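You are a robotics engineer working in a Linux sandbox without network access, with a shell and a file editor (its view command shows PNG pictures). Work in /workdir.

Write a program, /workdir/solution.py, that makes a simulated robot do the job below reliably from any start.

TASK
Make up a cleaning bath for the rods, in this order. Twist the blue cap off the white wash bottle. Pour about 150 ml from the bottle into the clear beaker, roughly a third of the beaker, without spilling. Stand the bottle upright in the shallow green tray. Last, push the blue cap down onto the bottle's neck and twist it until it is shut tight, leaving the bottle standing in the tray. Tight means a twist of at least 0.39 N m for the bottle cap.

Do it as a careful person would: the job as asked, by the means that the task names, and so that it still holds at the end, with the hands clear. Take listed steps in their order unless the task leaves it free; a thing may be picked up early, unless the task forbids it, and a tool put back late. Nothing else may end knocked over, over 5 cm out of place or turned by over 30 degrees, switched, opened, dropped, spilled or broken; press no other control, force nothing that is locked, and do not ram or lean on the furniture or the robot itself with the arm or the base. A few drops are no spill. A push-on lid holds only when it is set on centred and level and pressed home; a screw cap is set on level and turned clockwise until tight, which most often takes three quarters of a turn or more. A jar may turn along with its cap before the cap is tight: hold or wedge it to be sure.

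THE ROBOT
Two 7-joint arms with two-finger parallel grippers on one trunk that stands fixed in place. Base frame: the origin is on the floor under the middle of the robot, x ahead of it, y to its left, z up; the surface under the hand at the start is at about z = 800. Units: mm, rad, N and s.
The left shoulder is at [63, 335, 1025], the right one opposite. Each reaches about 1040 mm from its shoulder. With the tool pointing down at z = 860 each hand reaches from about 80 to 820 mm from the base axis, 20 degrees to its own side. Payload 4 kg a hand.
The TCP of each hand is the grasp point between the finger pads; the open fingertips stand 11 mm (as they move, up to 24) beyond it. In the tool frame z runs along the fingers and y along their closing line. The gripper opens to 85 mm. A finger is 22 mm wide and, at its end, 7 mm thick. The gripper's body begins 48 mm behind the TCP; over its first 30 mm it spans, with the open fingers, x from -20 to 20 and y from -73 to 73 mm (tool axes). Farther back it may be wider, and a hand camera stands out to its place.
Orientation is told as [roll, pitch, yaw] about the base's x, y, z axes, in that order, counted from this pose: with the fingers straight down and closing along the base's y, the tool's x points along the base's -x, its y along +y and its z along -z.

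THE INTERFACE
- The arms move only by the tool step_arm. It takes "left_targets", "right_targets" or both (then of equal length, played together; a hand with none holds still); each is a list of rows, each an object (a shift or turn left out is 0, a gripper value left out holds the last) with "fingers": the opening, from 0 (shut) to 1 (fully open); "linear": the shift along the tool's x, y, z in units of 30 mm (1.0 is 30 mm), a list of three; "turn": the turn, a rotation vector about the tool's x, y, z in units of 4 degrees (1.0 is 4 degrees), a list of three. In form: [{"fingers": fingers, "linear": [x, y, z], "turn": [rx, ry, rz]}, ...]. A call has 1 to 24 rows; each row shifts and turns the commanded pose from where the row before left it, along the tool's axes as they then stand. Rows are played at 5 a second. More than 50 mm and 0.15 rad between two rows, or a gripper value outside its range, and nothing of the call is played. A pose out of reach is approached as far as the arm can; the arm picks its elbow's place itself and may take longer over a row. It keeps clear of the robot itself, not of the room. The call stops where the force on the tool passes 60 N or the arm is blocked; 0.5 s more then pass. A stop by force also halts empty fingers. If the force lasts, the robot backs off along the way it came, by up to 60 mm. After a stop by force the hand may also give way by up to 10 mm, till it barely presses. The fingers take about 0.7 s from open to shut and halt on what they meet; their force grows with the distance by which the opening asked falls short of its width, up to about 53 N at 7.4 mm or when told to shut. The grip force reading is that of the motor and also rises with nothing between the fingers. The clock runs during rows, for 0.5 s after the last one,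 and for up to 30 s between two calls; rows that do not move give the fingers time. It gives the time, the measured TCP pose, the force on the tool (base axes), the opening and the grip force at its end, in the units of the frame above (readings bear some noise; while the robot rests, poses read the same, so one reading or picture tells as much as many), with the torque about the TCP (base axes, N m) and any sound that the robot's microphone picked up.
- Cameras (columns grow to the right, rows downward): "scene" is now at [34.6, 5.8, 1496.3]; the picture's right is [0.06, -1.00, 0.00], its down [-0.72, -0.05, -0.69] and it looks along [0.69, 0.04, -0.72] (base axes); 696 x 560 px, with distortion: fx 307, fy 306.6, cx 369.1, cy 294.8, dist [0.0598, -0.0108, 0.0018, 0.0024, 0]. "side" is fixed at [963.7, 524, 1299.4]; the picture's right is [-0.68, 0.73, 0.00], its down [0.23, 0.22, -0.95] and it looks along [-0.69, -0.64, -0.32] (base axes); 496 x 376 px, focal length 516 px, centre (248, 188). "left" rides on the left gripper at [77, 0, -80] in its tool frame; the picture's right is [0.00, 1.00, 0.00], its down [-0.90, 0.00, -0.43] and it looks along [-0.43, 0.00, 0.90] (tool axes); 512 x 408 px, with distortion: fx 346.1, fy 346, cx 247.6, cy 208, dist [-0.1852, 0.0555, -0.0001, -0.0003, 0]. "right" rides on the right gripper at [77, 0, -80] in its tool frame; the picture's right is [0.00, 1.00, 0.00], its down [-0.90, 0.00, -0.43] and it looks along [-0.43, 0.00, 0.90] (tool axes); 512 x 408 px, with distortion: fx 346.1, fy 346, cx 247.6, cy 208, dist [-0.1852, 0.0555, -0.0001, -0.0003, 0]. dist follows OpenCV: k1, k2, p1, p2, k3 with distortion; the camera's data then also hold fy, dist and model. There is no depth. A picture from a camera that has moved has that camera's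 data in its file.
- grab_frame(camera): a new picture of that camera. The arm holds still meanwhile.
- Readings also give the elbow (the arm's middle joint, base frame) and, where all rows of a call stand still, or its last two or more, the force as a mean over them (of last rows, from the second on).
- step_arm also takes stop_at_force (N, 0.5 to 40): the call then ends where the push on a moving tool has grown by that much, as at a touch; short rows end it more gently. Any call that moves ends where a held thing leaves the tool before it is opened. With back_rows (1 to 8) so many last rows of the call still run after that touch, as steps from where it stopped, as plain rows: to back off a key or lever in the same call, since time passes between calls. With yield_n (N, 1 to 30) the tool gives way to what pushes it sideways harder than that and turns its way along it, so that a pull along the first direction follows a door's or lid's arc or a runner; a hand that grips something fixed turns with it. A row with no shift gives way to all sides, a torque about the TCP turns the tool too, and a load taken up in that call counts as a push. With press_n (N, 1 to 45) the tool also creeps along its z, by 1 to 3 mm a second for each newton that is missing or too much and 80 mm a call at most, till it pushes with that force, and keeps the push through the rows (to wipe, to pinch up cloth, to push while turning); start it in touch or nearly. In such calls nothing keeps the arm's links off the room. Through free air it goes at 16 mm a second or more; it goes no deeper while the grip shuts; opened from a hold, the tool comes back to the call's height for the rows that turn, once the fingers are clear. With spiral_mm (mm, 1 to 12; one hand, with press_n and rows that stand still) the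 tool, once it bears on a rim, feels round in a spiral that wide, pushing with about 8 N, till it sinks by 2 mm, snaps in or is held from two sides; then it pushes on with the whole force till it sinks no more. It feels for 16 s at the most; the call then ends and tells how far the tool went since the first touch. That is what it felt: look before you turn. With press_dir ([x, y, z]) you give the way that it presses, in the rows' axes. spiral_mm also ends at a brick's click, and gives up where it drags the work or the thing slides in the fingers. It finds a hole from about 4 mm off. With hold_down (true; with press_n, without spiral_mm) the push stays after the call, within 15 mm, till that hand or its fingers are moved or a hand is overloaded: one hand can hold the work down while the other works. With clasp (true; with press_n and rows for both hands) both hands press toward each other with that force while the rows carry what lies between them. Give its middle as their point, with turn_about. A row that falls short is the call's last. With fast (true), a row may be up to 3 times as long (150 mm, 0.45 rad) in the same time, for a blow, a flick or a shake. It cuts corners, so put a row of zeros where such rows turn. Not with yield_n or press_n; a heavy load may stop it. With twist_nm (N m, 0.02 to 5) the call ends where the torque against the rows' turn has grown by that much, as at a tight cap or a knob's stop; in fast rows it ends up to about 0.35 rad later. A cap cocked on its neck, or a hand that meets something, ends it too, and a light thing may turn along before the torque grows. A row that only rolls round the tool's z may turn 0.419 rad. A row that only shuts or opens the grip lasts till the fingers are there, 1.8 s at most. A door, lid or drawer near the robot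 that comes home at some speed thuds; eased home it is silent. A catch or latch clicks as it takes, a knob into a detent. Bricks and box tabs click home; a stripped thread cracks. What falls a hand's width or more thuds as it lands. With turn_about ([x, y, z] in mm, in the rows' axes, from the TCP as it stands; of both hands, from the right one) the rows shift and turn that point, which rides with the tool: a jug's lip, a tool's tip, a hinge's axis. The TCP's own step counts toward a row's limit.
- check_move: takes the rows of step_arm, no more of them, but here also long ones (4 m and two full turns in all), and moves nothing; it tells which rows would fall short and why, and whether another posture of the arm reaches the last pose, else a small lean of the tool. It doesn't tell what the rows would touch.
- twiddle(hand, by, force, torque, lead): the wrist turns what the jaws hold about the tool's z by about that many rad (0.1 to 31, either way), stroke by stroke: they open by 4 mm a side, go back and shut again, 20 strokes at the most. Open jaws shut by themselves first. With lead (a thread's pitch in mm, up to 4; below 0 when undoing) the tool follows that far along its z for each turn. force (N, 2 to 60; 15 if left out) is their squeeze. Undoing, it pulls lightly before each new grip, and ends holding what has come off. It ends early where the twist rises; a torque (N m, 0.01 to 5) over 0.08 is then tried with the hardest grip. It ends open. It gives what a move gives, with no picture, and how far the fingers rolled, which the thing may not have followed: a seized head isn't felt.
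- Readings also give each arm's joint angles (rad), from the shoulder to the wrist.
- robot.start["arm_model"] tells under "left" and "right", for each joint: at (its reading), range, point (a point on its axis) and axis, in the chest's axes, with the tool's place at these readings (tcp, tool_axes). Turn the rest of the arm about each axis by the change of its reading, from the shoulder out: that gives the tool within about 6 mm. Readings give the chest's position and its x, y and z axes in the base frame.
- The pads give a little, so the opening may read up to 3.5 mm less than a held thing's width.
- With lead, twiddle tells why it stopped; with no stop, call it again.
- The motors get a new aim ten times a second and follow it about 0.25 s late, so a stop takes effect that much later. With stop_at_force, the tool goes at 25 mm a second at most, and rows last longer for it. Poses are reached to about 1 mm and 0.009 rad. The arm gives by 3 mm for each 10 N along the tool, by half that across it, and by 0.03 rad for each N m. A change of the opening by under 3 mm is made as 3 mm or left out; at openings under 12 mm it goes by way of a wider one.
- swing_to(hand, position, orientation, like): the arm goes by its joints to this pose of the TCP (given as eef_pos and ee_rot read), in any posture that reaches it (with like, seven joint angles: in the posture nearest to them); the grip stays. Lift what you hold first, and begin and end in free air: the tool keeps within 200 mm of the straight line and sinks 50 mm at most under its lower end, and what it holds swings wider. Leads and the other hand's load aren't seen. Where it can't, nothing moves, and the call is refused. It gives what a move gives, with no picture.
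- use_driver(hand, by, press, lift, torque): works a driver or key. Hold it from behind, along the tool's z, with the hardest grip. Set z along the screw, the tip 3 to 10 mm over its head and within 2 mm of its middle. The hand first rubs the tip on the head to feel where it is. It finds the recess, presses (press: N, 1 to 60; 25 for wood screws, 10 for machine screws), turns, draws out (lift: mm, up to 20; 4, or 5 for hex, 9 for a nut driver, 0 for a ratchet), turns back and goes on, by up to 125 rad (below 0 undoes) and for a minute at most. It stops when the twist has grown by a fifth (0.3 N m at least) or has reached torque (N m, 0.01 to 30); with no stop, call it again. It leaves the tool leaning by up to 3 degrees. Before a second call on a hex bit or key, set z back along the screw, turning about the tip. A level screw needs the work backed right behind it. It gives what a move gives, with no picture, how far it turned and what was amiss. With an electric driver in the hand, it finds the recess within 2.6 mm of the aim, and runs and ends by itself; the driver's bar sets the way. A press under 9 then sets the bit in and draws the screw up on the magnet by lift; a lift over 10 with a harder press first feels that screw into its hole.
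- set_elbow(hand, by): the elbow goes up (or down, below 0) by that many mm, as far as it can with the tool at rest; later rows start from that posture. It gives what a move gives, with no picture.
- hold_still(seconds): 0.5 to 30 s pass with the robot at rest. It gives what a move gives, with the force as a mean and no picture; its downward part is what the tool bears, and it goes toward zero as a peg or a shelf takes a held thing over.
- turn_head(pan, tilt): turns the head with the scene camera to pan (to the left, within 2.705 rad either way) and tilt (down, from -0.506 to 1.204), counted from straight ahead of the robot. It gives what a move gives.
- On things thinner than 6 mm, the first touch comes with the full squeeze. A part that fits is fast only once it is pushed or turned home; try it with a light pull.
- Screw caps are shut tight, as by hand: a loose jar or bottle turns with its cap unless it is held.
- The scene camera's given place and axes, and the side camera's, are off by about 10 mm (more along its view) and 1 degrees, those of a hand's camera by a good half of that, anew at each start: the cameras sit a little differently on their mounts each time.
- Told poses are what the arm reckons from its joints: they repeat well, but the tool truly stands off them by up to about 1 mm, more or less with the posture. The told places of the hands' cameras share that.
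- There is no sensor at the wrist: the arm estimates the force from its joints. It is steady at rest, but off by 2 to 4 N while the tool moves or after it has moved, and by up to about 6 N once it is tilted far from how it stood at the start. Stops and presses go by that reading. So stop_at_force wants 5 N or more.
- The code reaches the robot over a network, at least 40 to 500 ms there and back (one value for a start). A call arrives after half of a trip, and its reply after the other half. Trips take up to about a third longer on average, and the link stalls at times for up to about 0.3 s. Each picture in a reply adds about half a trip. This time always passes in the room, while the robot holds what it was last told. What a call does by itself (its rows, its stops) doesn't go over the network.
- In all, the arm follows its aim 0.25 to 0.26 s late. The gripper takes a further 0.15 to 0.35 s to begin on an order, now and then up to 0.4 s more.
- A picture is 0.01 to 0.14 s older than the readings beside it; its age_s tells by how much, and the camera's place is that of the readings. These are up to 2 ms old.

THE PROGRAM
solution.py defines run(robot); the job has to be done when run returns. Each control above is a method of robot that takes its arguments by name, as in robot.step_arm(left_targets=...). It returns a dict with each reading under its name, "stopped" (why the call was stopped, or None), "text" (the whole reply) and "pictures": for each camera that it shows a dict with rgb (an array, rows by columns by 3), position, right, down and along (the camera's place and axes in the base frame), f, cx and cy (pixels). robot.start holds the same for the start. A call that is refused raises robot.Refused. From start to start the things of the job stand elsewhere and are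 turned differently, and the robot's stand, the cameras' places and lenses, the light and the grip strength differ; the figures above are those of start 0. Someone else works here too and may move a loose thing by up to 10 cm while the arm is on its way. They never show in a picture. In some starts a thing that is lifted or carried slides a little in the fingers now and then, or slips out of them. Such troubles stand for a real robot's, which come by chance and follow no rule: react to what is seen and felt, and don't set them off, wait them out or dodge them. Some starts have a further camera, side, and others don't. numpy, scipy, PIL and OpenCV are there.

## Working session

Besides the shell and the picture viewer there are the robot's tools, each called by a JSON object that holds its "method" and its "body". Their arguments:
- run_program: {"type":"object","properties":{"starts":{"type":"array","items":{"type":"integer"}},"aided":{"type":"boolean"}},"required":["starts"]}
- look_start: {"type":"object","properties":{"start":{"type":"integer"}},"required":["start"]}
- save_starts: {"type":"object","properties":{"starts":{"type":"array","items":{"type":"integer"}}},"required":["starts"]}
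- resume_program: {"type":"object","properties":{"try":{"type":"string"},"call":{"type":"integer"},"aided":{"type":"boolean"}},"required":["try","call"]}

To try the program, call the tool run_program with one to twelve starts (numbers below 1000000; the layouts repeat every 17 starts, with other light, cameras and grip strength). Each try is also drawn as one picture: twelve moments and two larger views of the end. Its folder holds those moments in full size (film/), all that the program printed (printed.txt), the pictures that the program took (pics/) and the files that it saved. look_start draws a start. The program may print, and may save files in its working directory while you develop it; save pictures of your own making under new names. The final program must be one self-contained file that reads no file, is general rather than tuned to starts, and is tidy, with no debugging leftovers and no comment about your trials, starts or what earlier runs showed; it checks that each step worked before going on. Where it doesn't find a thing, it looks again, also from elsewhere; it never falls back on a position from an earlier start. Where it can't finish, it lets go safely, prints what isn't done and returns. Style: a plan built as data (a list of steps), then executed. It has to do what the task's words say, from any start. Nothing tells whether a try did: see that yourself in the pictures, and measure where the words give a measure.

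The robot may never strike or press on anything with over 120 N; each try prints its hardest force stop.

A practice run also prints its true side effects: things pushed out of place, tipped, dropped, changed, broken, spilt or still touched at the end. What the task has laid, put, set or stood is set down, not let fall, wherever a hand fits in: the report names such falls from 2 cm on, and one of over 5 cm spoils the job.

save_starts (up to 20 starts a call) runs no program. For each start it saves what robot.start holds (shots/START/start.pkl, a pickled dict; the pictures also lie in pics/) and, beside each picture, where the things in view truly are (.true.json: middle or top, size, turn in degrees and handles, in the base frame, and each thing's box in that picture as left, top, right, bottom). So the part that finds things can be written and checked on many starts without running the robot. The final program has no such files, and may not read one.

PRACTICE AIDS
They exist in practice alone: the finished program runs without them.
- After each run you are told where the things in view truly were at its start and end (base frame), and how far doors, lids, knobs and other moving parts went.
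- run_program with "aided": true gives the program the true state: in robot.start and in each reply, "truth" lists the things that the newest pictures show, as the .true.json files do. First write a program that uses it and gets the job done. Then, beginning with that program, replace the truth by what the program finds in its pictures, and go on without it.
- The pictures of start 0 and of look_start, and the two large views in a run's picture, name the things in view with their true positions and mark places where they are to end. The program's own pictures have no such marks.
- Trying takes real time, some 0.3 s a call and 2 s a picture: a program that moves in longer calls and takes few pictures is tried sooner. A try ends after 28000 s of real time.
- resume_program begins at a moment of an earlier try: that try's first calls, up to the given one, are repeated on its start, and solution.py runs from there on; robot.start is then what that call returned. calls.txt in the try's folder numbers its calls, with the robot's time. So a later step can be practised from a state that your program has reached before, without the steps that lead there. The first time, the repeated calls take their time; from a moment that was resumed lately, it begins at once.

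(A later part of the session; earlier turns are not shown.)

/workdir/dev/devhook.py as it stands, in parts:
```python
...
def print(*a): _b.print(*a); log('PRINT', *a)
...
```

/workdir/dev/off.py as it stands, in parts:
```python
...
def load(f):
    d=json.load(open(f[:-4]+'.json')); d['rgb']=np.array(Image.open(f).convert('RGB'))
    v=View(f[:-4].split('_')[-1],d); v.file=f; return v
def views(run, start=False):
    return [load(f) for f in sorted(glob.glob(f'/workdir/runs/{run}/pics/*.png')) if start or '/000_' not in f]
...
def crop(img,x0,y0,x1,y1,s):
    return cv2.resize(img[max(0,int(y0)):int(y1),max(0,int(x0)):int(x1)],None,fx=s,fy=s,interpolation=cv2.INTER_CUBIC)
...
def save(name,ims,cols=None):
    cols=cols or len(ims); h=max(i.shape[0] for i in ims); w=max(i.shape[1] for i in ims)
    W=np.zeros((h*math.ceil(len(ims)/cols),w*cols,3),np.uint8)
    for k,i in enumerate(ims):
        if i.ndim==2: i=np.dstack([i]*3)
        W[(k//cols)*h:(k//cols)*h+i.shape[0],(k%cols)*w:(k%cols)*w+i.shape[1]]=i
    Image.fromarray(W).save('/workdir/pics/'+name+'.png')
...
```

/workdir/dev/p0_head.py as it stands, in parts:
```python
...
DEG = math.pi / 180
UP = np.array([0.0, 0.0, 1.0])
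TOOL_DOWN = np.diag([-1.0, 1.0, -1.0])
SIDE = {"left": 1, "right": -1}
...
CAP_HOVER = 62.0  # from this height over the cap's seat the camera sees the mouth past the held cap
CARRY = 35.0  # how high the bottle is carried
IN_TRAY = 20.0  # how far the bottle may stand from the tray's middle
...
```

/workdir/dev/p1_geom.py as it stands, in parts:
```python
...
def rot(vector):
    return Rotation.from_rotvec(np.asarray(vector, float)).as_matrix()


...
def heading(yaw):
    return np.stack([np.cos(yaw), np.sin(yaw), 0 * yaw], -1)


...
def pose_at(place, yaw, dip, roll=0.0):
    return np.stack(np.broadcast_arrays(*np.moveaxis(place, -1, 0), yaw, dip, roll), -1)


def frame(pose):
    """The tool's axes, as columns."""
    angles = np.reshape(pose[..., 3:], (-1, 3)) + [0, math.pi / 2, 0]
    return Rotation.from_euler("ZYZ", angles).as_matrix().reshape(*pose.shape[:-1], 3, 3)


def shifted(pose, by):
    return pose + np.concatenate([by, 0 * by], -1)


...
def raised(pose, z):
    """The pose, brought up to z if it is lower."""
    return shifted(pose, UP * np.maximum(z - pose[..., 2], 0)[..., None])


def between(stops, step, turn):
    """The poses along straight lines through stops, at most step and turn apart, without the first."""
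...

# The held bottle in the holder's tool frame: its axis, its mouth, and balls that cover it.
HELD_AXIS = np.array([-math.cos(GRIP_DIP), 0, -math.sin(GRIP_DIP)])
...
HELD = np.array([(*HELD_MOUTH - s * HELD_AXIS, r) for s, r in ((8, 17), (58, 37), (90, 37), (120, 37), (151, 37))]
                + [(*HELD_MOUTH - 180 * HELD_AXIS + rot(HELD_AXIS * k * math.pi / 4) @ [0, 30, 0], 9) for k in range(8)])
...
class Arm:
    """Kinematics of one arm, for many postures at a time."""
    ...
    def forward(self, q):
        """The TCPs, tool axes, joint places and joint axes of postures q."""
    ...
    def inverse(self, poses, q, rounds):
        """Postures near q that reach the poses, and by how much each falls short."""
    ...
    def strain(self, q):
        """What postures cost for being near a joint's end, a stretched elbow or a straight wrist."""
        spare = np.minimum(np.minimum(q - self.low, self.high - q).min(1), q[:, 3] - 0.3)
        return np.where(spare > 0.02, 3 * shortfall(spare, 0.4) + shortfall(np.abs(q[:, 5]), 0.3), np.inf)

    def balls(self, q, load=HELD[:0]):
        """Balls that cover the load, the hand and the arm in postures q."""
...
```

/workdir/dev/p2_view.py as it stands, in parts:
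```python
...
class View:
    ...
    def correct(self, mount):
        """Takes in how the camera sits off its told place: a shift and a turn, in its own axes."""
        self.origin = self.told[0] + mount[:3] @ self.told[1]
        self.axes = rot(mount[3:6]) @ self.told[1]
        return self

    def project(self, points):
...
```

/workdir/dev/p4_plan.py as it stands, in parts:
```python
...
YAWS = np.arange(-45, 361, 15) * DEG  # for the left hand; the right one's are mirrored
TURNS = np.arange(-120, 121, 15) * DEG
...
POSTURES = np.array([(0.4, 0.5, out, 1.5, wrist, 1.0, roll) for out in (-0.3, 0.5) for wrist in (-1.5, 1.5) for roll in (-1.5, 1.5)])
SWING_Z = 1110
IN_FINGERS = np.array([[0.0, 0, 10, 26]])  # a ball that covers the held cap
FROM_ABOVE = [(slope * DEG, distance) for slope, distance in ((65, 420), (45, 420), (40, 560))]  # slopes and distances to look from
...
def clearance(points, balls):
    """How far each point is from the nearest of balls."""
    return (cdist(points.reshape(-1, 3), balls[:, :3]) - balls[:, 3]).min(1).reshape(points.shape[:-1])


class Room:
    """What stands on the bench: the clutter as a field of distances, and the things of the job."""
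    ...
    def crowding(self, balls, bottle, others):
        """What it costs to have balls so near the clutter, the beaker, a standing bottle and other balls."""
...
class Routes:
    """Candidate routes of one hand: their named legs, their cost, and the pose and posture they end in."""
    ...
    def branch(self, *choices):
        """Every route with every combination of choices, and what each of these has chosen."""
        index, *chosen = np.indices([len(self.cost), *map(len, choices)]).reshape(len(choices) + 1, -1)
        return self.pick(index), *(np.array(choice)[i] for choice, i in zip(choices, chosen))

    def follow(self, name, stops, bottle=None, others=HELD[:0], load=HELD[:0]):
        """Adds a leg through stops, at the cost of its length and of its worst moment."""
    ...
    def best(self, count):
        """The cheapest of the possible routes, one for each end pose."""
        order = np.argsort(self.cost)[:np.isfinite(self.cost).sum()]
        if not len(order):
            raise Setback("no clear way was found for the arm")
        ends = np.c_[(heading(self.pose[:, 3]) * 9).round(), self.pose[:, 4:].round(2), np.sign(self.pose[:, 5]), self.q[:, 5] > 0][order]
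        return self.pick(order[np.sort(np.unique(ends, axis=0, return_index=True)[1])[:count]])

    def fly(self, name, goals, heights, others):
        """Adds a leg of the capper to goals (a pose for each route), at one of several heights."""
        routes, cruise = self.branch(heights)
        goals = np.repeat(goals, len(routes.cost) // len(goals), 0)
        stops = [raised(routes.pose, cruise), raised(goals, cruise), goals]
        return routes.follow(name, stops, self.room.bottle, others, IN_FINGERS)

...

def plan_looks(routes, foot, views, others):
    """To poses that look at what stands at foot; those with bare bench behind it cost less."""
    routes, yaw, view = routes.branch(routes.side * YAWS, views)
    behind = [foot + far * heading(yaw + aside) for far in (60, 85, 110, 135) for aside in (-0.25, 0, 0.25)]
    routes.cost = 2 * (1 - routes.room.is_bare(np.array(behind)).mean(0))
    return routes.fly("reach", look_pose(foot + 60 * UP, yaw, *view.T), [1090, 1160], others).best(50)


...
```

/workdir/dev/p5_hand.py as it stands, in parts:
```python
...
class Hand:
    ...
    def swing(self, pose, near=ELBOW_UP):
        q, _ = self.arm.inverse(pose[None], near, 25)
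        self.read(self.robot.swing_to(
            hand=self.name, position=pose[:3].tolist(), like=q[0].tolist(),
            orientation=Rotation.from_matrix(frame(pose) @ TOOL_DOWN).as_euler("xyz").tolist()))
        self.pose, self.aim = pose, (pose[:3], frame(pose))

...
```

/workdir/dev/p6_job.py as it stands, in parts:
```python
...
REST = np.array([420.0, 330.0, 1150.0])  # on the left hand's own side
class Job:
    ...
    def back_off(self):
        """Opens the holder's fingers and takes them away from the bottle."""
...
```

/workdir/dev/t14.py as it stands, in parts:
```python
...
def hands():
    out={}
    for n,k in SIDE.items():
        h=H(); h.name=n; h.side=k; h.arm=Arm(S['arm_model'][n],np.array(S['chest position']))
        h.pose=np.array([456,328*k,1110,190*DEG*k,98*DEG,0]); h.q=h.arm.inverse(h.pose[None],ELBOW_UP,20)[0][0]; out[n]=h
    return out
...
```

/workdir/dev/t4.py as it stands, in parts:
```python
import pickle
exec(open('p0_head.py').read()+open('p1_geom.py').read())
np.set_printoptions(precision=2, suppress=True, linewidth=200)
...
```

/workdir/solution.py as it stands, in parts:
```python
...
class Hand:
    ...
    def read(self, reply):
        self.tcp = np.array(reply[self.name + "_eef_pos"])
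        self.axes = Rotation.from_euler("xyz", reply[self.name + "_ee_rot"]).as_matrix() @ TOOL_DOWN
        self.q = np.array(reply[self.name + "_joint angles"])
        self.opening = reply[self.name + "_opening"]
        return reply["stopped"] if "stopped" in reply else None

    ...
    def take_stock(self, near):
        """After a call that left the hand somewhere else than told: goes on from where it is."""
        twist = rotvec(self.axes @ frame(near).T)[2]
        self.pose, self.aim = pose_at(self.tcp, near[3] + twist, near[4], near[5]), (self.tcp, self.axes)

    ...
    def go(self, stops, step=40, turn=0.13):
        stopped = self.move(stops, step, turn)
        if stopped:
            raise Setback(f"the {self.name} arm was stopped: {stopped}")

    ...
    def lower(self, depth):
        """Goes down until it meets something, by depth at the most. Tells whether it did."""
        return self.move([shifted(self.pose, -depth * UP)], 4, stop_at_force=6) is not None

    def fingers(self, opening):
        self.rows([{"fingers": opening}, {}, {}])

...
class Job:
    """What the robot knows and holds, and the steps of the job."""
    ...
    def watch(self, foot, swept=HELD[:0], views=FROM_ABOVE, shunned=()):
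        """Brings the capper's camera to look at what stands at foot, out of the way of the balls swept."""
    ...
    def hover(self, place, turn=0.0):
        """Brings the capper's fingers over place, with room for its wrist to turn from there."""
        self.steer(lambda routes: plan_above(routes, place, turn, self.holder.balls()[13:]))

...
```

View /workdir/pics/m.png

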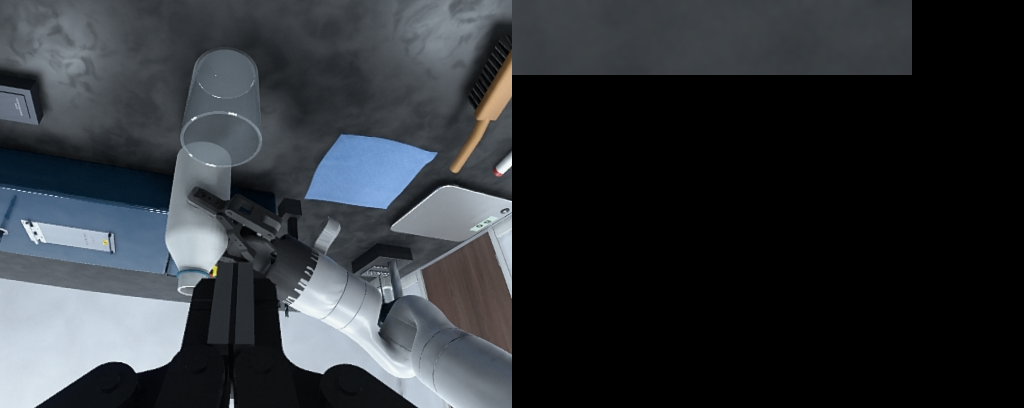

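```bash
cd /workdir/dev; python3 - <<'E'
def sub(f,a,b,n=1):
    s=open(f).read(); assert s.count(a)>=1,(f,a); open(f,'w').write(s.replace(a,b) if n==0 else s.replace(a,b,n))
sub('p0_head.py','''CARRY = 35.0''','''FINGERTIP = np.array([11.0, 0.0, 22.5])  # its corner in the tool frame, with the cap between the fingers
CARRY = 35.0''')
sub('p1_geom.py','''# The held bottle in''','''def pinch_pose(foot, yaw, dip):
    """The capper's pose round a loose cap, with the lowest point of the fingertips just over its foot."""
    pose = pose_at(foot + 2 * UP, yaw, dip)
    corner = FINGERTIP * [round(math.cos(dip) * 1.9), 1, 1]
    return shifted(pose, -frame(pose) @ corner)


# The held bottle in''')
sub('p4_plan.py','''def plan_looks(''','''def plan_turn_over(routes, foot, yaws, dip, others):
    """To a loose cap with the fingers tilted by dip, and with it a little way up and on to a far lower tilt."""
    routes, yaw = routes.branch(yaws)
    grip, bottle = pinch_pose(foot, yaw, dip), routes.room.bottle
    routes.follow("reach", [pose_at(foot + 110 * UP, yaw, math.pi / 2), shifted(grip, 40 * UP)], bottle, others)
    routes, turn = routes.follow("grip", [grip], bottle, others).best(30).branch(TURNS)
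    lifted = shifted(routes.pose, 20 * UP)
    routes.follow("turn", [lifted, pose_at(lifted[:, :3], lifted[:, 3] + turn, 140 * DEG)], bottle, others)
    return routes.follow("away", [shifted(routes.pose, 30 * UP), pose_at(foot + 110 * UP, routes.pose[:, 3], math.pi / 2)], bottle, others).best(1)


def plan_looks(''')
E
grep -A1 -E "^3[4-7] " ../runs/011_start22/log.txt | cut -c1-190 | grep -v PIC; grep "NOTE steer\|NOTE watch" ../runs/011_start22/log.txt | head -3
cat > x1.py <<'E'

import pickle
def note(*a): print(*a)
def resumed(robot,run,holder):
    S=pickle.load(open(f'/workdir/runs/{run}/start.pkl','rb')); D=pickle.load(open(f'/workdir/runs/{run}/room.pkl','rb'))
    robot.start={**S,**robot.start}; job=Job(robot); job.room=Room.__new__(Room); job.room.__dict__.update(D['room']); job.mounts=D['mounts']
    job.holder,job.capper=job.hands if holder=='left' else job.hands[::-1]
    for h in job.hands:
        y=h.axes[:,1]; yaw=math.atan2(-y[0],y[1]); z=h.axes[:,2]; dip=math.atan2(-z[2],z@heading(np.array(yaw)))
        if h is job.capper:
            c=[yaw+k*2*math.pi for k in (-1,0,1)]; c=[a for a in c if -1<a*h.side<6.6]; yaw=c[0]
        h.take_stock(pose_at(h.tcp,yaw,dip))
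    return job
def truth_of(r): return [(t['centre'],t['tilt'],t.get('axis')) for t in r.get('truth') or [] if t['name']=='bottle cap']
def run(robot):
    np.set_printoptions(precision=1,suppress=True)
    job=resumed(robot,'011_start22','left'); job.holding=job.opened=True; C,H,room=job.capper,job.holder,job.room
    foot=np.array([660.,-90,800])
    job.hover(foot+110*UP); C.go([pinch_pose(foot+15*UP,C.pose[3],math.pi/2)],20); print(C.lower(30),C.tcp); C.fingers(0.7)
    def looks():
        C.go([pose_at(foot+110*UP,C.pose[3],math.pi/2)]); r=robot.grab_frame(camera=C.name); T=truth_of(r); print(T)
        foot[:2]=T[0][0][:2]; yaw=C.pose[3]
        for dy in (1.2,-1.2):
            C.go([pose_at(foot+110*UP,yaw+dy,math.pi/2)]); robot.grab_frame(camera=C.name)
        C.go([pose_at(foot+110*UP,yaw,math.pi/2)])
        job.watch(foot); robot.grab_frame(camera=C.name); robot.grab_frame(camera='scene'); job.hover(foot+110*UP)
    looks(); yaws=C.side*YAWS
    for dip,side in ((50,0),(50,1),(50,0),(70,1)):
        if side: yaws=np.array([last-2*math.pi,last,last+2*math.pi])
        else: yaws=C.side*YAWS
        r=plan_turn_over(Routes(C,room),foot,yaws,dip*DEG,H.balls()); print('cost',r.cost,r.legs['turn'][0][:,3]/DEG)
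        C.go(r.legs['reach'][0]); C.go(r.legs['grip'][0],10); C.fingers(0); print('open',C.opening); C.go(r.legs['turn'][0],10,0.08); print(C.lower(35),C.tcp); C.fingers(0.7); last=C.pose[3]; C.go(r.legs['away'][0],20)
        looks()
E
cat p[0-9]_*.py x1.py > ../solution.py
```

```text
34 step_arm 83.4 {'right_targets': 2}    
      r [525.1, -186.2, 994.8] [0.0, 0.0, 1.047] F[-0.4, 0.7, -2.8] Tz-0.1 o59.1 g0.1 q[0.7, 0.51, 0.65, 1.44, -0.31, 1.3, -2.12]
35 twiddle 105.0 {'hand': 'right', 'by': -12.0, 'force': 50, 'lead': -4.0} STOP it has come off its thread and is still held  -5.428 
      r [527.7, -188.2, 1003.3] [-0.002, -0.003, 0.182] F[0.1, 0.2, -2.0] Tz-0.06 o37.4 g54.2 q[-0.09, 0.54, -0.64, 1.38, 0.32, 1.32, 2.76]
36 step_arm 106.7 {'right_targets': 5}    
      r [526.9, -188.3, 1053.6] [-0.002, -0.003, 0.182] F[-0.7, -0.9, -0.4] Tz-0.13 o37.4 g54.2 q[-0.08, 0.51, -0.65, 1.26, 0.3, 1.46, 2.79]
   NOTE cap and mouth [ 526.69 -187.59  988.  ] 0.92 [-0.88  0.77  5.22  0.01] 0.89
   NOTE watch [ 555.73 -241.88 1159.31   -4.71    1.09    0.  ] [3.27]
   NOTE watch [ 543.31   -1.1  1149.21   -5.24    1.35    0.  ] [6.86]
   NOTE watch [ 547.55  -67.27 1033.32   -4.97    0.81    0.  ] [0.17]
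```

{"method": "resume_program", "body": {"try": "011_start22", "call": 36, "aided": true}}

```text
start 22: the program crashed; ended at 107 s after 0 calls; force stops 0; side effects: wash bottle is still touched; wash bottle/cap is still touched; picture: runs/018_start22/film.png
truly, at the start (base frame, mm): tool wash bottle middle [526.0, -188.0, 894.0], turned 95.0 degrees; cleaning beaker middle [585.0, 73.0, 855.0], turned 16.0 degrees; green rod tray top [392.0, -172.0, 804.0], turned -109.0 degrees; bottle cap middle [526.0, -188.0, 983.0], turned 95.0 degrees; carbide rod blank middle [335.0, -376.0, 894.0], turned 180.0 degrees; carbide rod blank middle [419.0, -376.0, 894.0], turned 180.0 degrees; carbide rod blank middle [335.0, -418.0, 894.0], turned -110.0 degrees; carbide rod blank middle [335.0, -460.0, 894.0], turned -40.0 degrees; aluminium rod pallet middle [382.0, -418.0, 833.0], turned 180.0 degrees; green rod tray middle [392.0, -172.0, 808.0], turned -109.0 degrees; ruby tipped master pin middle [275.0, -450.0, 852.0], turned 180.0 degrees; felt oiling block middle [290.0, 128.0, 812.0], turned -165.0 degrees; oil felt tin middle [280.0, 8.0, 808.0], turned 180.0 degrees; master pin stand middle [275.0, -450.0, 820.0], turned 180.0 degrees
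truly, at the end (base frame, mm): tool wash bottle middle [526.0, -189.0, 894.0], turned 95.0 degrees; cleaning beaker middle [585.0, 73.0, 855.0], turned 16.0 degrees; green rod tray top [392.0, -172.0, 804.0], turned -109.0 degrees; bottle cap middle [526.0, -189.0, 1042.0], turned 48.0 degrees; green rod tray middle [392.0, -172.0, 808.0], turned -109.0 degrees; steel setting block middle [682.0, -232.0, 811.0], turned 180.0 degrees; carbide rod blank middle [419.0, -376.0, 894.0], turned 180.0 degrees; carbide rod blank middle [335.0, -376.0, 894.0], turned 180.0 degrees; aluminium rod pallet middle [382.0, -418.0, 833.0], turned 180.0 degrees; carbide rod blank middle [335.0, -418.0, 894.0], turned -110.0 degrees; oil felt tin middle [280.0, 8.0, 808.0], turned 180.0 degrees; carbide rod blank middle [335.0, -460.0, 894.0], turned -40.0 degrees; ruby tipped master pin middle [275.0, -450.0, 852.0], turned 180.0 degrees; master pin stand middle [275.0, -450.0, 820.0], turned 180.0 degrees; felt oiling block middle [290.0, 128.0, 812.0], turned -165.0 degrees; demagnetiser lid middle [936.0, -127.0, 874.0], turned to -0.0 degrees (shut 0.0, open 105.0)
truly, parts that move: station power selector turns from 0 (shut) to 60 (open) degrees: 60 at the start, 60 to 60 on the way, 60 at the end; demag button slides from 0 (shut) to 4 (open) mm: -0 at the start, -0 to -0 on the way, -0 at the end; demagnetiser lid turns from 0 (shut) to 105 (open) degrees: -0 at the start, -0 to -0 on the way, -0 at the end
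by way of rest
Traceback (most recent call last):
  File "solution.py", line 946, in steer
    route = plan(Routes(capper, self.room))
  File "solution.py", line 1103, in <lambda>
    self.steer(lambda routes: plan_above(routes, place, turn, self.holder.balls()[13:]))
                              ~~~~~~~~~~^^^^^^^^^^^^^^^^^^^^^^^^^^^^^^^^^^^^^^^^^^^^^^^
  File "solution.py", line 743, in plan_above
    routes = routes.fly("reach", pose_at(place, yaw, math.pi / 2), [0, 1100, 1150], others).best(20)
  File "solution.py", line 665, in best
    raise Setback("no clear way was found for the arm")
<run_path>.Setback: no clear way was found for the arm

During handling of the above exception, another exception occurred:

Traceback (most recent call last):
  File "solution.py", line 1341, in run
    job.hover(foot+110*UP); C.go([pinch_pose(foot+15*UP,C.pose[3],math.pi/2)],20); print(C.lower(30),C.tcp); C.fingers(0.7)
    ~~~~~~~~~^^^^^^^^^^^^^
  File "solution.py", line 1103, in hover
    self.steer(lambda routes: plan_above(routes, place, turn, self.holder.balls()[13:]))
    ~~~~~~~~~~^^^^^^^^^^^^^^^^^^^^^^^^^^^^^^^^^^^^^^^^^^^^^^^^^^^^^^^^^^^^^^^^^^^^^^^^^^
  File "solution.py", line 949, in steer
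    rest = plan_above(Routes(capper, self.room), REST * [1, capper.side, 1], 0, self.holder.balls())
  File "solution.py", line 743, in plan_above
    routes = routes.fly("reach", pose_at(place, yaw, math.pi / 2), [0, 1100, 1150], others).best(20)
  File "solution.py", line 665, in best
    raise Setback("no clear way was found for the arm")
<run_path>.Setback: no clear way was found for the arm
```

```bash
cd /workdir/dev; python3 - <<'E'
s=open('x1.py').read()
s=s.replace("c=[a for a in c if -1<a*h.side<6.6]; yaw=c[0]","yaw=min(c,key=lambda a:abs(a-h.side*(2.6-h.q[6])))")
open('x1.py','w').write(s)
E
cat > fake.py <<'E'
# a kinematic stand-in for the robot
class Fake:
    class Refused(Exception): pass
    def __init__(self,S,q=None):
        self.S=S; self.arm={n:Arm(S['arm_model'][n],np.array(S['chest position'])) for n in SIDE}
        self.q=q or {n:np.array(S[n+'_joint angles']) for n in SIDE}; self.o={n:85.2 for n in SIDE}; self.cmd={n:self.fk(n) for n in SIDE}
        self.start={**S,**self.reply()}; self.calls=0
    def fk(self,n): t,R,_,_=self.arm[n].forward(self.q[n][None]); return t[0],R[0]
    def reply(self,stopped=None,**kw):
        r={'stopped':stopped,'text':'',**kw}
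        for n in SIDE:
            t,R=self.fk(n); r.update({n+'_eef_pos':t.tolist(),n+'_ee_rot':Rotation.from_matrix(R@TOOL_DOWN).as_euler('xyz').tolist(),n+'_joint angles':self.q[n].tolist(),n+'_opening':self.o[n]})
        return r
    def ik(self,n,p,R,q=None,rounds=4):
        import warnings
        with warnings.catch_warnings():
            warnings.simplefilter('ignore'); a=Rotation.from_matrix(R).as_euler('ZYZ')
        self.q[n]=self.arm[n].inverse(np.r_[p,a-[0,math.pi/2,0]][None],(self.q[n] if q is None else np.array(q))[None],rounds)[0][0]
    def row(self,n,options): return None
    def grip(self,n,f): self.o[n]=85*f
    def step_arm(self,left_targets=None,right_targets=None,**options):
        n,rows=('left',left_targets) if left_targets is not None else ('right',right_targets); self.calls+=1
        assert 1<=len(rows)<=24,len(rows)
        for r in rows:
            l,t=np.array(r.get('linear',[0,0,0]))*30.,np.array(r.get('turn',[0,0,0]))*4*DEG
            if np.linalg.norm(l)>50 or np.linalg.norm(t)>(0.419 if not t[:2].any() and not l.any() else 0.15): raise self.Refused('row too long')
        for r in rows:
            p,R=self.cmd[n]; self.cmd[n]=p+R@np.array(r.get('linear',[0,0,0]))*30,R@rot(np.array(r.get('turn',[0,0,0]))*4*DEG); self.ik(n,*self.cmd[n])
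            if 'fingers' in r: self.grip(n,r['fingers'])
            s=self.row(n,options)
            if s: self.cmd[n]=self.fk(n); return self.reply(s)
        return self.reply()
    def swing_to(self,hand,position,orientation,like):
        self.cmd[hand]=np.array(position),Rotation.from_euler('xyz',orientation).as_matrix()@TOOL_DOWN; self.ik(hand,*self.cmd[hand],like,10); return self.reply()
    def grab_frame(self,camera): return {'pictures':{camera:None},'truth':[{'name':'bottle cap','centre':[660,-90,808],'tilt':0}]}
    def hold_still(self,seconds): return self.reply()
    def turn_head(self,**k): return self.reply()
E
cat > t31.py <<'E'
exec(open('/workdir/dev/off.py').read()); exec(open('fake.py').read()); exec(open('x1.py').read())
S=pickle.load(open('/workdir/runs/011_start22/start.pkl','rb'))
L=[l for l in open('/workdir/runs/011_start22/log.txt')]; i=[k for k,l in enumerate(L) if l.startswith('37 ')][0]
q={n:np.array(json.loads([l for l in L[:i] if l.startswith('      '+n[0]+' ')][-1].split(' q')[1])) for n in SIDE}
run(Fake(S,q))
E
python3 t31.py 2>&1 | grep -v "^steer"
```

```text
by way of rest
Traceback (most recent call last):
  File "p6_job.py", line 74, in steer
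    route = plan(Routes(capper, self.room))
  File "p6_job.py", line 231, in <lambda>
    self.steer(lambda routes: plan_above(routes, place, turn, self.holder.balls()[13:]))
                              ~~~~~~~~~~^^^^^^^^^^^^^^^^^^^^^^^^^^^^^^^^^^^^^^^^^^^^^^^
  File "p4_plan.py", line 181, in plan_above
    routes = routes.fly("reach", pose_at(place, yaw, math.pi / 2), [0, 1100, 1150], others).best(20)
  File "p4_plan.py", line 103, in best
    raise Setback("no clear way was found for the arm")
Setback: no clear way was found for the arm

During handling of the above exception, another exception occurred:

Traceback (most recent call last):
  File "/workdir/dev/t31.py", line 5, in <module>
    run(Fake(S,q))
    ~~~^^^^^^^^^^^
  File "<string>", line 19, in run
  File "p6_job.py", line 231, in hover
    self.steer(lambda routes: plan_above(routes, place, turn, self.holder.balls()[13:]))
    ~~~~~~~~~~^^^^^^^^^^^^^^^^^^^^^^^^^^^^^^^^^^^^^^^^^^^^^^^^^^^^^^^^^^^^^^^^^^^^^^^^^^
  File "p6_job.py", line 79, in steer
    route = plan(Routes(capper, self.room))
  File "p6_job.py", line 231, in <lambda>
    self.steer(lambda routes: plan_above(routes, place, turn, self.holder.balls()[13:]))
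                              ~~~~~~~~~~^^^^^^^^^^^^^^^^^^^^^^^^^^^^^^^^^^^^^^^^^^^^^^^
  File "p4_plan.py", line 181, in plan_above
    routes = routes.fly("reach", pose_at(place, yaw, math.pi / 2), [0, 1100, 1150], others).best(20)
  File "p4_plan.py", line 103, in best
    raise Setback("no clear way was found for the arm")
Setback: no clear way was found for the arm
```

```bash
cd /workdir/dev; cat > t32.py <<'E'
exec(open('t31.py').read().replace("run(Fake(S,q))",""))
job=resumed(Fake(S,q),'011_start22','left'); C,H=job.capper,job.holder
print(C.pose,C.q,H.pose,H.q, job.room.bottle)
B=C.arm.balls(C.q[None],IN_FINGERS); print(C.arm.strain(C.q[None]),job.room.crowding(B,job.room.bottle,H.balls()[13:]),job.room.crowding(B,job.room.bottle,HELD[:0]))
print((clearance(B[0,:,:3],H.balls()[13:])-B[0,:,3]).round())
E
python3 t32.py
```

```text
[ 528.02 -185.39 1053.86    0.19    1.56    0.  ] [-0.08  0.51 -0.65  1.26  0.3   1.46  2.79] [ 522.56 -190.79  894.05   -1.31    0.43    0.  ] [ 0.73  0.86  0.25  1.81 -2.15  0.96 -0.57] [ 526.09 -188.14  800.  ]
[0.35] [0.22] [0.22]
[ 93. 151.  73. 161.  86. 180. 101. 192. 126. 172. 183. 178. 139. 164. 207. 235. 199. 242. 258. 271. 279. 295. 317. 346. 381. 374. 379. 395. 402. 418.]
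```

```bash
cd /workdir/dev; cat >> t32.py <<'E'
q=C.q[None]; room=job.room
for P in between([C.pose,raised(C.pose,1100),pose_at(np.array([660,-90,1100.]),-1.0,math.pi/2),pose_at(np.array([660,-90,910.]),-1.0,math.pi/2)],45,0.3):
    q,s=C.arm.inverse(P[None],q,2); B=C.arm.balls(q,IN_FINGERS); print(P,s,C.arm.strain(q),room.crowding(B,room.bottle,H.balls()[13:]),q)
E
python3 t32.py | tail -14
```

```text
[ 528.02 -185.39 1053.86    0.19    1.56    0.  ] [-0.08  0.51 -0.65  1.26  0.3   1.46  2.79] [ 522.56 -190.79  894.05   -1.31    0.43    0.  ] [ 0.73  0.86  0.25  1.81 -2.15  0.96 -0.57] [ 526.09 -188.14  800.  ]
[0.35] [0.22] [0.22]
[ 93. 151.  73. 161.  86. 180. 101. 192. 126. 172. 183. 178. 139. 164. 207. 235. 199. 242. 258. 271. 279. 295. 317. 346. 381. 374. 379. 395. 402. 418.]
[ 528.02 -185.39 1076.93    0.19    1.56    0.  ] [0.] [0.38] [0.] [[-0.07  0.5  -0.65  1.19  0.3   1.53  2.8 ]]
[ 528.02 -185.39 1100.      0.19    1.56    0.  ] [0.01] [0.43] [0.] [[-0.06  0.5  -0.65  1.12  0.3   1.6   2.81]]
[ 561.01 -161.54 1100.     -0.11    1.57    0.  ] [0.05] [0.01] [0.] [[ 0.06  0.59 -0.56  0.95  0.31  1.67  2.51]]
[ 594.01 -137.7  1100.     -0.41    1.57    0.  ] [0.1] [0.24] [0.] [[ 0.17  0.7  -0.48  0.74  0.31  1.75  2.24]]
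[ 627.   -113.85 1100.     -0.7     1.57    0.  ] [0.48] [1.37] [0.] [[ 0.28  0.84 -0.39  0.43  0.31  1.89  1.99]]
[ 660.    -90.   1100.     -1.      1.57    0.  ] [131.21] [inf] [0.] [[ 0.44  1.19 -0.28  0.03  0.35  2.04  1.84]]
[ 660.    -90.   1062.     -1.      1.57    0.  ] [0.03] [inf] [0.] [[ 0.36  1.03 -0.32  0.13  0.3   1.99  1.74]]
[ 660.    -90.   1024.     -1.      1.57    0.  ] [2.43] [0.92] [0.] [[ 0.3   0.94 -0.35  0.48  0.29  1.75  1.68]]
[660.   -90.   986.    -1.     1.57   0.  ] [0.07] [0.14] [0.] [[ 0.28  0.93 -0.36  0.61  0.29  1.62  1.66]]
[660.   -90.   948.    -1.     1.57   0.  ] [0.04] [0.] [0.] [[ 0.27  0.94 -0.36  0.73  0.29  1.51  1.64]]
[660.   -90.   910.    -1.     1.57   0.  ] [0.02] [0.] [0.] [[ 0.26  0.96 -0.36  0.81  0.29  1.41  1.63]]
```

```bash
cd /workdir/dev; sed -i 's/\[0, 1100, 1150\], others/[0, 1050, 1100, 1150], others/' p4_plan.py; sed -i 's/\[660.,-90,800\]/[630.,-90,800]/' x1.py; sed -i 's/\[660,-90,808\]/[630,-90,808]/' fake.py; python3 t31.py 2>&1 | grep -v "^steer\|^\[(" | tail -20
```

```text
False [630.  -90.  809.5]
Traceback (most recent call last):
  File "/workdir/dev/t31.py", line 5, in <module>
    run(Fake(S,q))
    ~~~^^^^^^^^^^^
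  File "<string>", line 31, in run
  File "p4_plan.py", line 191, in plan_turn_over
    routes, turn = routes.follow("grip", [grip], bottle, others).best(30).branch(TURNS)
                   ~~~~~~~~~~~~~~~~~~~~~~~~~~~~~~~~~~~~~~~~~~~~~~~~~~^^^^
  File "p4_plan.py", line 103, in best
    raise Setback("no clear way was found for the arm")
Setback: no clear way was found for the arm
```

```bash
cd /workdir/dev; python3 - <<'E'
s=open('p4_plan.py').read()
i=s.index('def plan_turn_over'); j=s.index('def plan_looks(')
s=s[:i]+'''def plan_turn_over(routes, foot, yaws, dip, others):
    """To a loose cap with the fingers tilted by dip, and with it a little way up and on to the opposite tilt."""
    routes, yaw = routes.branch(yaws)
    routes = routes.fly("reach", shifted(pinch_pose(foot, yaw, dip), 50 * UP), CRUISES, others).best(30)
    bottle = routes.room.bottle
    routes, turn = routes.follow("grip", [shifted(routes.pose, -50 * UP)], bottle, others).branch(TURNS)
    lifted = shifted(routes.pose, 20 * UP)
    routes.follow("turn", [lifted, pose_at(lifted[:, :3], lifted[:, 3] + turn, 140 * DEG)], bottle, others)
    return routes.follow("away", [shifted(routes.pose, 50 * UP)], bottle, others).best(1)


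'''+s[j:]
s=s.replace("[0, 1050, 1100, 1150], others","CRUISES, others").replace("SWING_Z = 1110\n","SWING_Z, CRUISES = 1110, [0, 1050, 1100, 1150]\n")
open('p4_plan.py','w').write(s)
s=open('x1.py').read()
s=s.replace("C.go([pose_at(foot+110*UP,C.pose[3],math.pi/2)]); r=","job.hover(foot+110*UP); r=").replace("(1.2,-1.2)","(0.5,-0.5)")
open('x1.py','w').write(s)
E
python3 t31.py 2>&1 | grep -v "^steer\|^\[(" | tail -20
```

```text
False [630.  -90.  809.5]
Traceback (most recent call last):
  File "/workdir/dev/t31.py", line 5, in <module>
    run(Fake(S,q))
    ~~~^^^^^^^^^^^
  File "<string>", line 31, in run
  File "p4_plan.py", line 189, in plan_turn_over
    routes = routes.fly("reach", shifted(pinch_pose(foot, yaw, dip), 50 * UP), CRUISES, others).best(30)
  File "p4_plan.py", line 103, in best
    raise Setback("no clear way was found for the arm")
Setback: no clear way was found for the arm
```

```bash
cd /workdir/dev; cat > t32.py <<'E'
exec(open('t31.py').read().replace("run(Fake(S,q))",""))
note=lambda *a:None
job=resumed(Fake(S,q),'011_start22','left'); C,H=job.capper,job.holder; room=job.room
foot=np.array([630.,-90,800]); job.hover(foot+110*UP); print(C.pose,C.q)
for dip in (50,70,90,140):
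  print(dip)
  for yaw in np.arange(-330,31,30):
    P=shifted(pinch_pose(foot,np.array(yaw*DEG),dip*DEG),50*UP); q=C.q[None]
    for p in between([C.pose,P],45,.3): q,s=C.arm.inverse(p[None],q,3)
    B=C.arm.balls(q,IN_FINGERS); print('  ',yaw,P[:3],s,C.arm.strain(q),room.crowding(B,room.bottle,H.balls()),room.crowding(B,None,HELD[:0]),q[0])
E
python3 t32.py | head -30
```

```text
[630.   -90.   910.    -0.79   1.57   0.  ] [ 0.25  0.88 -0.37  0.98  0.29  1.32  1.8 ]
50
   -330 [624.77 -93.02 876.31] [23.13] [0.05] [inf] [0.] [-0.1   0.67 -0.63  1.91 -1.18 -0.23 -1.65]
   -300 [626.98 -95.23 876.31] [0.] [0.] [inf] [0.] [-0.01  0.7  -0.22  1.74 -1.02  0.47 -1.34]
   -270 [630.   -96.04 876.31] [0.] [0.] [inf] [0.] [-0.05  0.87 -0.21  1.34 -0.66  0.98 -1.27]
   -240 [633.02 -95.23 876.31] [0.] [0.] [3.15] [0.] [ 0.01  1.13 -0.24  0.77 -0.42  1.54 -1.12]
   -210 [635.23 -93.02 876.31] [117.61] [inf] [inf] [inf] [ 0.21  1.59 -0.21  0.03 -0.36  2.04 -0.99]
   -180 [636.04 -90.   876.31] [271.1] [inf] [inf] [inf] [ 0.32  1.79 -0.08  0.03 -0.19  2.04 -0.46]
   -150 [635.23 -86.98 876.31] [287.24] [inf] [inf] [inf] [0.4  1.8  0.08 0.03 0.08 2.04 0.29]
   -120 [633.02 -84.77 876.31] [213.15] [inf] [inf] [inf] [0.52 1.7  0.16 0.03 0.32 2.04 0.85]
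   -90 [630.   -83.96 876.31] [0.16] [inf] [inf] [inf] [0.67 1.33 0.09 0.28 0.49 1.94 1.03]
   -60 [626.98 -84.77 876.31] [0.] [0.] [inf] [inf] [0.74 0.98 0.03 1.08 0.68 1.32 1.12]
   -30 [624.77 -86.98 876.31] [0.] [0.] [inf] [0.] [0.73 0.76 0.03 1.56 0.95 0.81 1.23]
   0 [623.96 -90.   876.31] [0.16] [0.02] [inf] [0.] [0.72 0.63 0.2  1.87 1.38 0.25 1.26]
   30 [624.77 -93.02 876.31] [0.03] [0.13] [inf] [0.] [ 0.4   0.6   0.09  1.94  1.1  -0.19  2.17]
70
   -330 [632.29 -88.68 876.91] [0.] [0.] [inf] [0.] [ 0.73  0.73  0.6   1.55 -0.72  0.72 -2.44]
   -300 [631.32 -87.71 876.91] [0.] [0.] [inf] [0.] [ 0.5   0.74  0.39  1.45 -0.69  0.86 -1.91]
   -270 [630.   -87.36 876.91] [0.] [0.] [inf] [0.] [ 0.36  0.82  0.25  1.24 -0.59  1.1  -1.49]
   -240 [628.68 -87.71 876.91] [0.] [0.] [inf] [0.] [ 0.29  0.95  0.15  0.96 -0.46  1.38 -1.13]
   -210 [627.71 -88.68 876.91] [0.] [0.1] [1.2] [0.] [ 0.3   1.1   0.07  0.63 -0.31  1.67 -0.77]
   -180 [627.36 -90.   876.91] [0.01] [inf] [0.] [0.] [ 0.34  1.26  0.04  0.27 -0.16  1.95 -0.36]
   -150 [627.71 -91.32 876.91] [10.17] [inf] [0.] [0.] [0.42 1.34 0.04 0.08 0.   2.04 0.12]
   -120 [628.68 -92.29 876.91] [0.01] [1.27] [0.06] [0.] [0.49 1.18 0.02 0.44 0.17 1.81 0.58]
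   -90 [630.   -92.64 876.91] [0.] [0.] [3.84] [0.68] [ 0.53  1.03 -0.04  0.78  0.33  1.52  0.97]
   -60 [631.32 -92.29 876.91] [0.] [0.] [inf] [0.75] [ 0.51  0.89 -0.13  1.09  0.48  1.23  1.33]
   -30 [632.29 -91.32 876.91] [0.] [0.] [inf] [0.] [ 0.41  0.78 -0.24  1.33  0.6   0.96  1.71]
   0 [632.64 -90.   876.91] [0.] [0.] [inf] [0.] [ 0.24  0.73 -0.41  1.48  0.66  0.75  2.19]
   30 [632.29 -88.68 876.91] [0.] [0.36] [inf] [0.] [ 0.    0.78 -0.65  1.51  0.65  0.69  2.79]
90
```

```bash
cd /workdir/dev; python3 - <<'E'
s=open('p4_plan.py').read()
s=s.replace("bottle, others).branch(TURNS)\n    lifted","bottle, others).branch(1.5 * TURNS)\n    lifted")
open('p4_plan.py','w').write(s)
s=open('x1.py').read()
s=s.replace("foot=np.array([630.,-90,800])","job.back_off(); H.swing(pose_at(REST*[1,H.side,1],H.side*math.pi/2,math.pi/2)); foot=np.array([440.,-20,800])")
s=s.replace("((50,0),(50,1),(50,0),(70,1))","((50,0),(60,1),(50,0),(70,1))")
open('x1.py','w').write(s)
E
sed -i 's/\[630,-90,808\]/[440,-20,808]/' fake.py;  python3 t31.py 2>&1 | grep -v "^steer\|^\[(" | tail -20
```

```text
False [440.  -20.  809.5]
cost [1.7] [-45.  -22.5]
open 0
False [435.7 -15.7 811.3]
cost [0.7] [-22.5 -22.5]
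open 0
False [438.4 -19.3 812. ]
cost [0.9] [-45.  -22.5]
open 0
False [435.7 -15.7 811.3]
cost [0.8] [-22.5 -22.5]
open 0
False [442.4 -21.  811.9]
```

```bash
cd /workdir/dev; sed -i 's/^def note(\*a): print(\*a)/def note(*a): pass/' x1.py; cat p[0-9]_*.py x1.py > ../solution.py
```

```text
(no output)
```

{"method": "resume_program", "body": {"try": "011_start22", "call": 36, "aided": true}}

```text
start 22: the program ran to its end; ended at 293 s after 96 calls; force stops 0; side effects: none; picture: runs/019_start22/film.png
truly, at the start (base frame, mm): tool wash bottle middle [526.0, -188.0, 894.0], turned 95.0 degrees; cleaning beaker middle [585.0, 73.0, 855.0], turned 16.0 degrees; green rod tray top [392.0, -172.0, 804.0], turned -109.0 degrees; bottle cap middle [526.0, -188.0, 983.0], turned 95.0 degrees; carbide rod blank middle [335.0, -376.0, 894.0], turned 180.0 degrees; carbide rod blank middle [419.0, -376.0, 894.0], turned 180.0 degrees; carbide rod blank middle [335.0, -418.0, 894.0], turned -110.0 degrees; carbide rod blank middle [335.0, -460.0, 894.0], turned -40.0 degrees; aluminium rod pallet middle [382.0, -418.0, 833.0], turned 180.0 degrees; green rod tray middle [392.0, -172.0, 808.0], turned -109.0 degrees; ruby tipped master pin middle [275.0, -450.0, 852.0], turned 180.0 degrees; felt oiling block middle [290.0, 128.0, 812.0], turned -165.0 degrees; oil felt tin middle [280.0, 8.0, 808.0], turned 180.0 degrees; master pin stand middle [275.0, -450.0, 820.0], turned 180.0 degrees
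truly, at the end (base frame, mm): tool wash bottle middle [526.0, -189.0, 894.0], turned 95.0 degrees; cleaning beaker middle [585.0, 73.0, 855.0], turned 16.0 degrees; green rod tray top [392.0, -172.0, 804.0], turned -109.0 degrees; bottle cap middle [385.0, -9.0, 808.0], turned 114.0 degrees; oil felt tin middle [280.0, 8.0, 808.0], turned 180.0 degrees; felt oiling block middle [290.0, 128.0, 812.0], turned -165.0 degrees; green rod tray middle [392.0, -172.0, 808.0], turned -109.0 degrees; bench brush middle [517.0, 397.0, 822.0], turned -160.0 degrees; rubber stamp middle [300.0, 450.0, 839.0], turned -100.0 degrees; carbide rod blank middle [419.0, -376.0, 894.0], turned 180.0 degrees; carbide rod blank middle [335.0, -376.0, 894.0], turned 180.0 degrees; steel setting block middle [682.0, -232.0, 811.0], turned 180.0 degrees; carbide rod blank middle [335.0, -418.0, 894.0], turned -110.0 degrees; aluminium rod pallet middle [382.0, -418.0, 833.0], turned 180.0 degrees; marker pen middle [550.0, 540.0, 809.0], turned -168.0 degrees; ink pad lid middle [315.0, 577.0, 803.0], turned to 180.0 degrees (shut 0.0, open 180.0)
truly, parts that move: demagnetiser lid turns from 0 (shut) to 105 (open) degrees: -0 at the start, -0 to -0 on the way, -0 at the end; station power selector turns from 0 (shut) to 60 (open) degrees: 60 at the start, 60 to 60 on the way, 60 at the end; ink pad lid turns from 0 (shut) to 180 (open) degrees: 180 at the start, 180 to 180 on the way, 180 at the end
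True [439.4 -19.5 822.7]
[([440.0, -21.0, 808.0], 0, None)]
cost [1.7] [-45.  -22.5]
open 37.1
True [435.6 -16.6 823.6]
[([418.0, -11.0, 819.0], 90, None)]
cost [0.7] [-22.7 -22.7]
open 37.1
True [416.3 -10.2 823. ]
[([410.0, -8.0, 808.0], 180, None)]
cost [0.9] [-45.  -22.5]
open 36.8
True [406.   -4.  823.1]
[([388.0, -2.0, 819.0], 90, None)]
cost [0.9] [-22.2 -22.2]
open 37.1
True [390.7  -3.1 823.1]
[([385.0, -9.0, 808.0], 0, None)]
```

```bash
cd /workdir/dev; cat > t33.py <<'E'
exec(open('off.py').read())
M=pickle.load(open('/workdir/runs/011_start22/room.pkl','rb'))['mounts']
V=[v.correct(M[v.camera]) for v in views('019_start22',True)]
C=[([440,-21,808],0),([418,-11,819],90),([410,-8,808],180),([388,-2,819],90),([385,-9,808],0)]
V=V[-25:]
if __name__=='__main__':
  ims=[]
  for k,(c,t) in enumerate(C):
    for v in V[5*k:5*k+5]:
        p=v.project(np.array(c,float)); h=int(34*v.K[0,0]/np.linalg.norm(v.origin-c))
        ims.append(cv2.resize(crop(v.rgb,p[0]-h,p[1]-h,p[0]+h,p[1]+h,1),(190,190),interpolation=cv2.INTER_CUBIC))
  save('m',ims,5)
E
python3 t33.py
```

```text
(no output)
```

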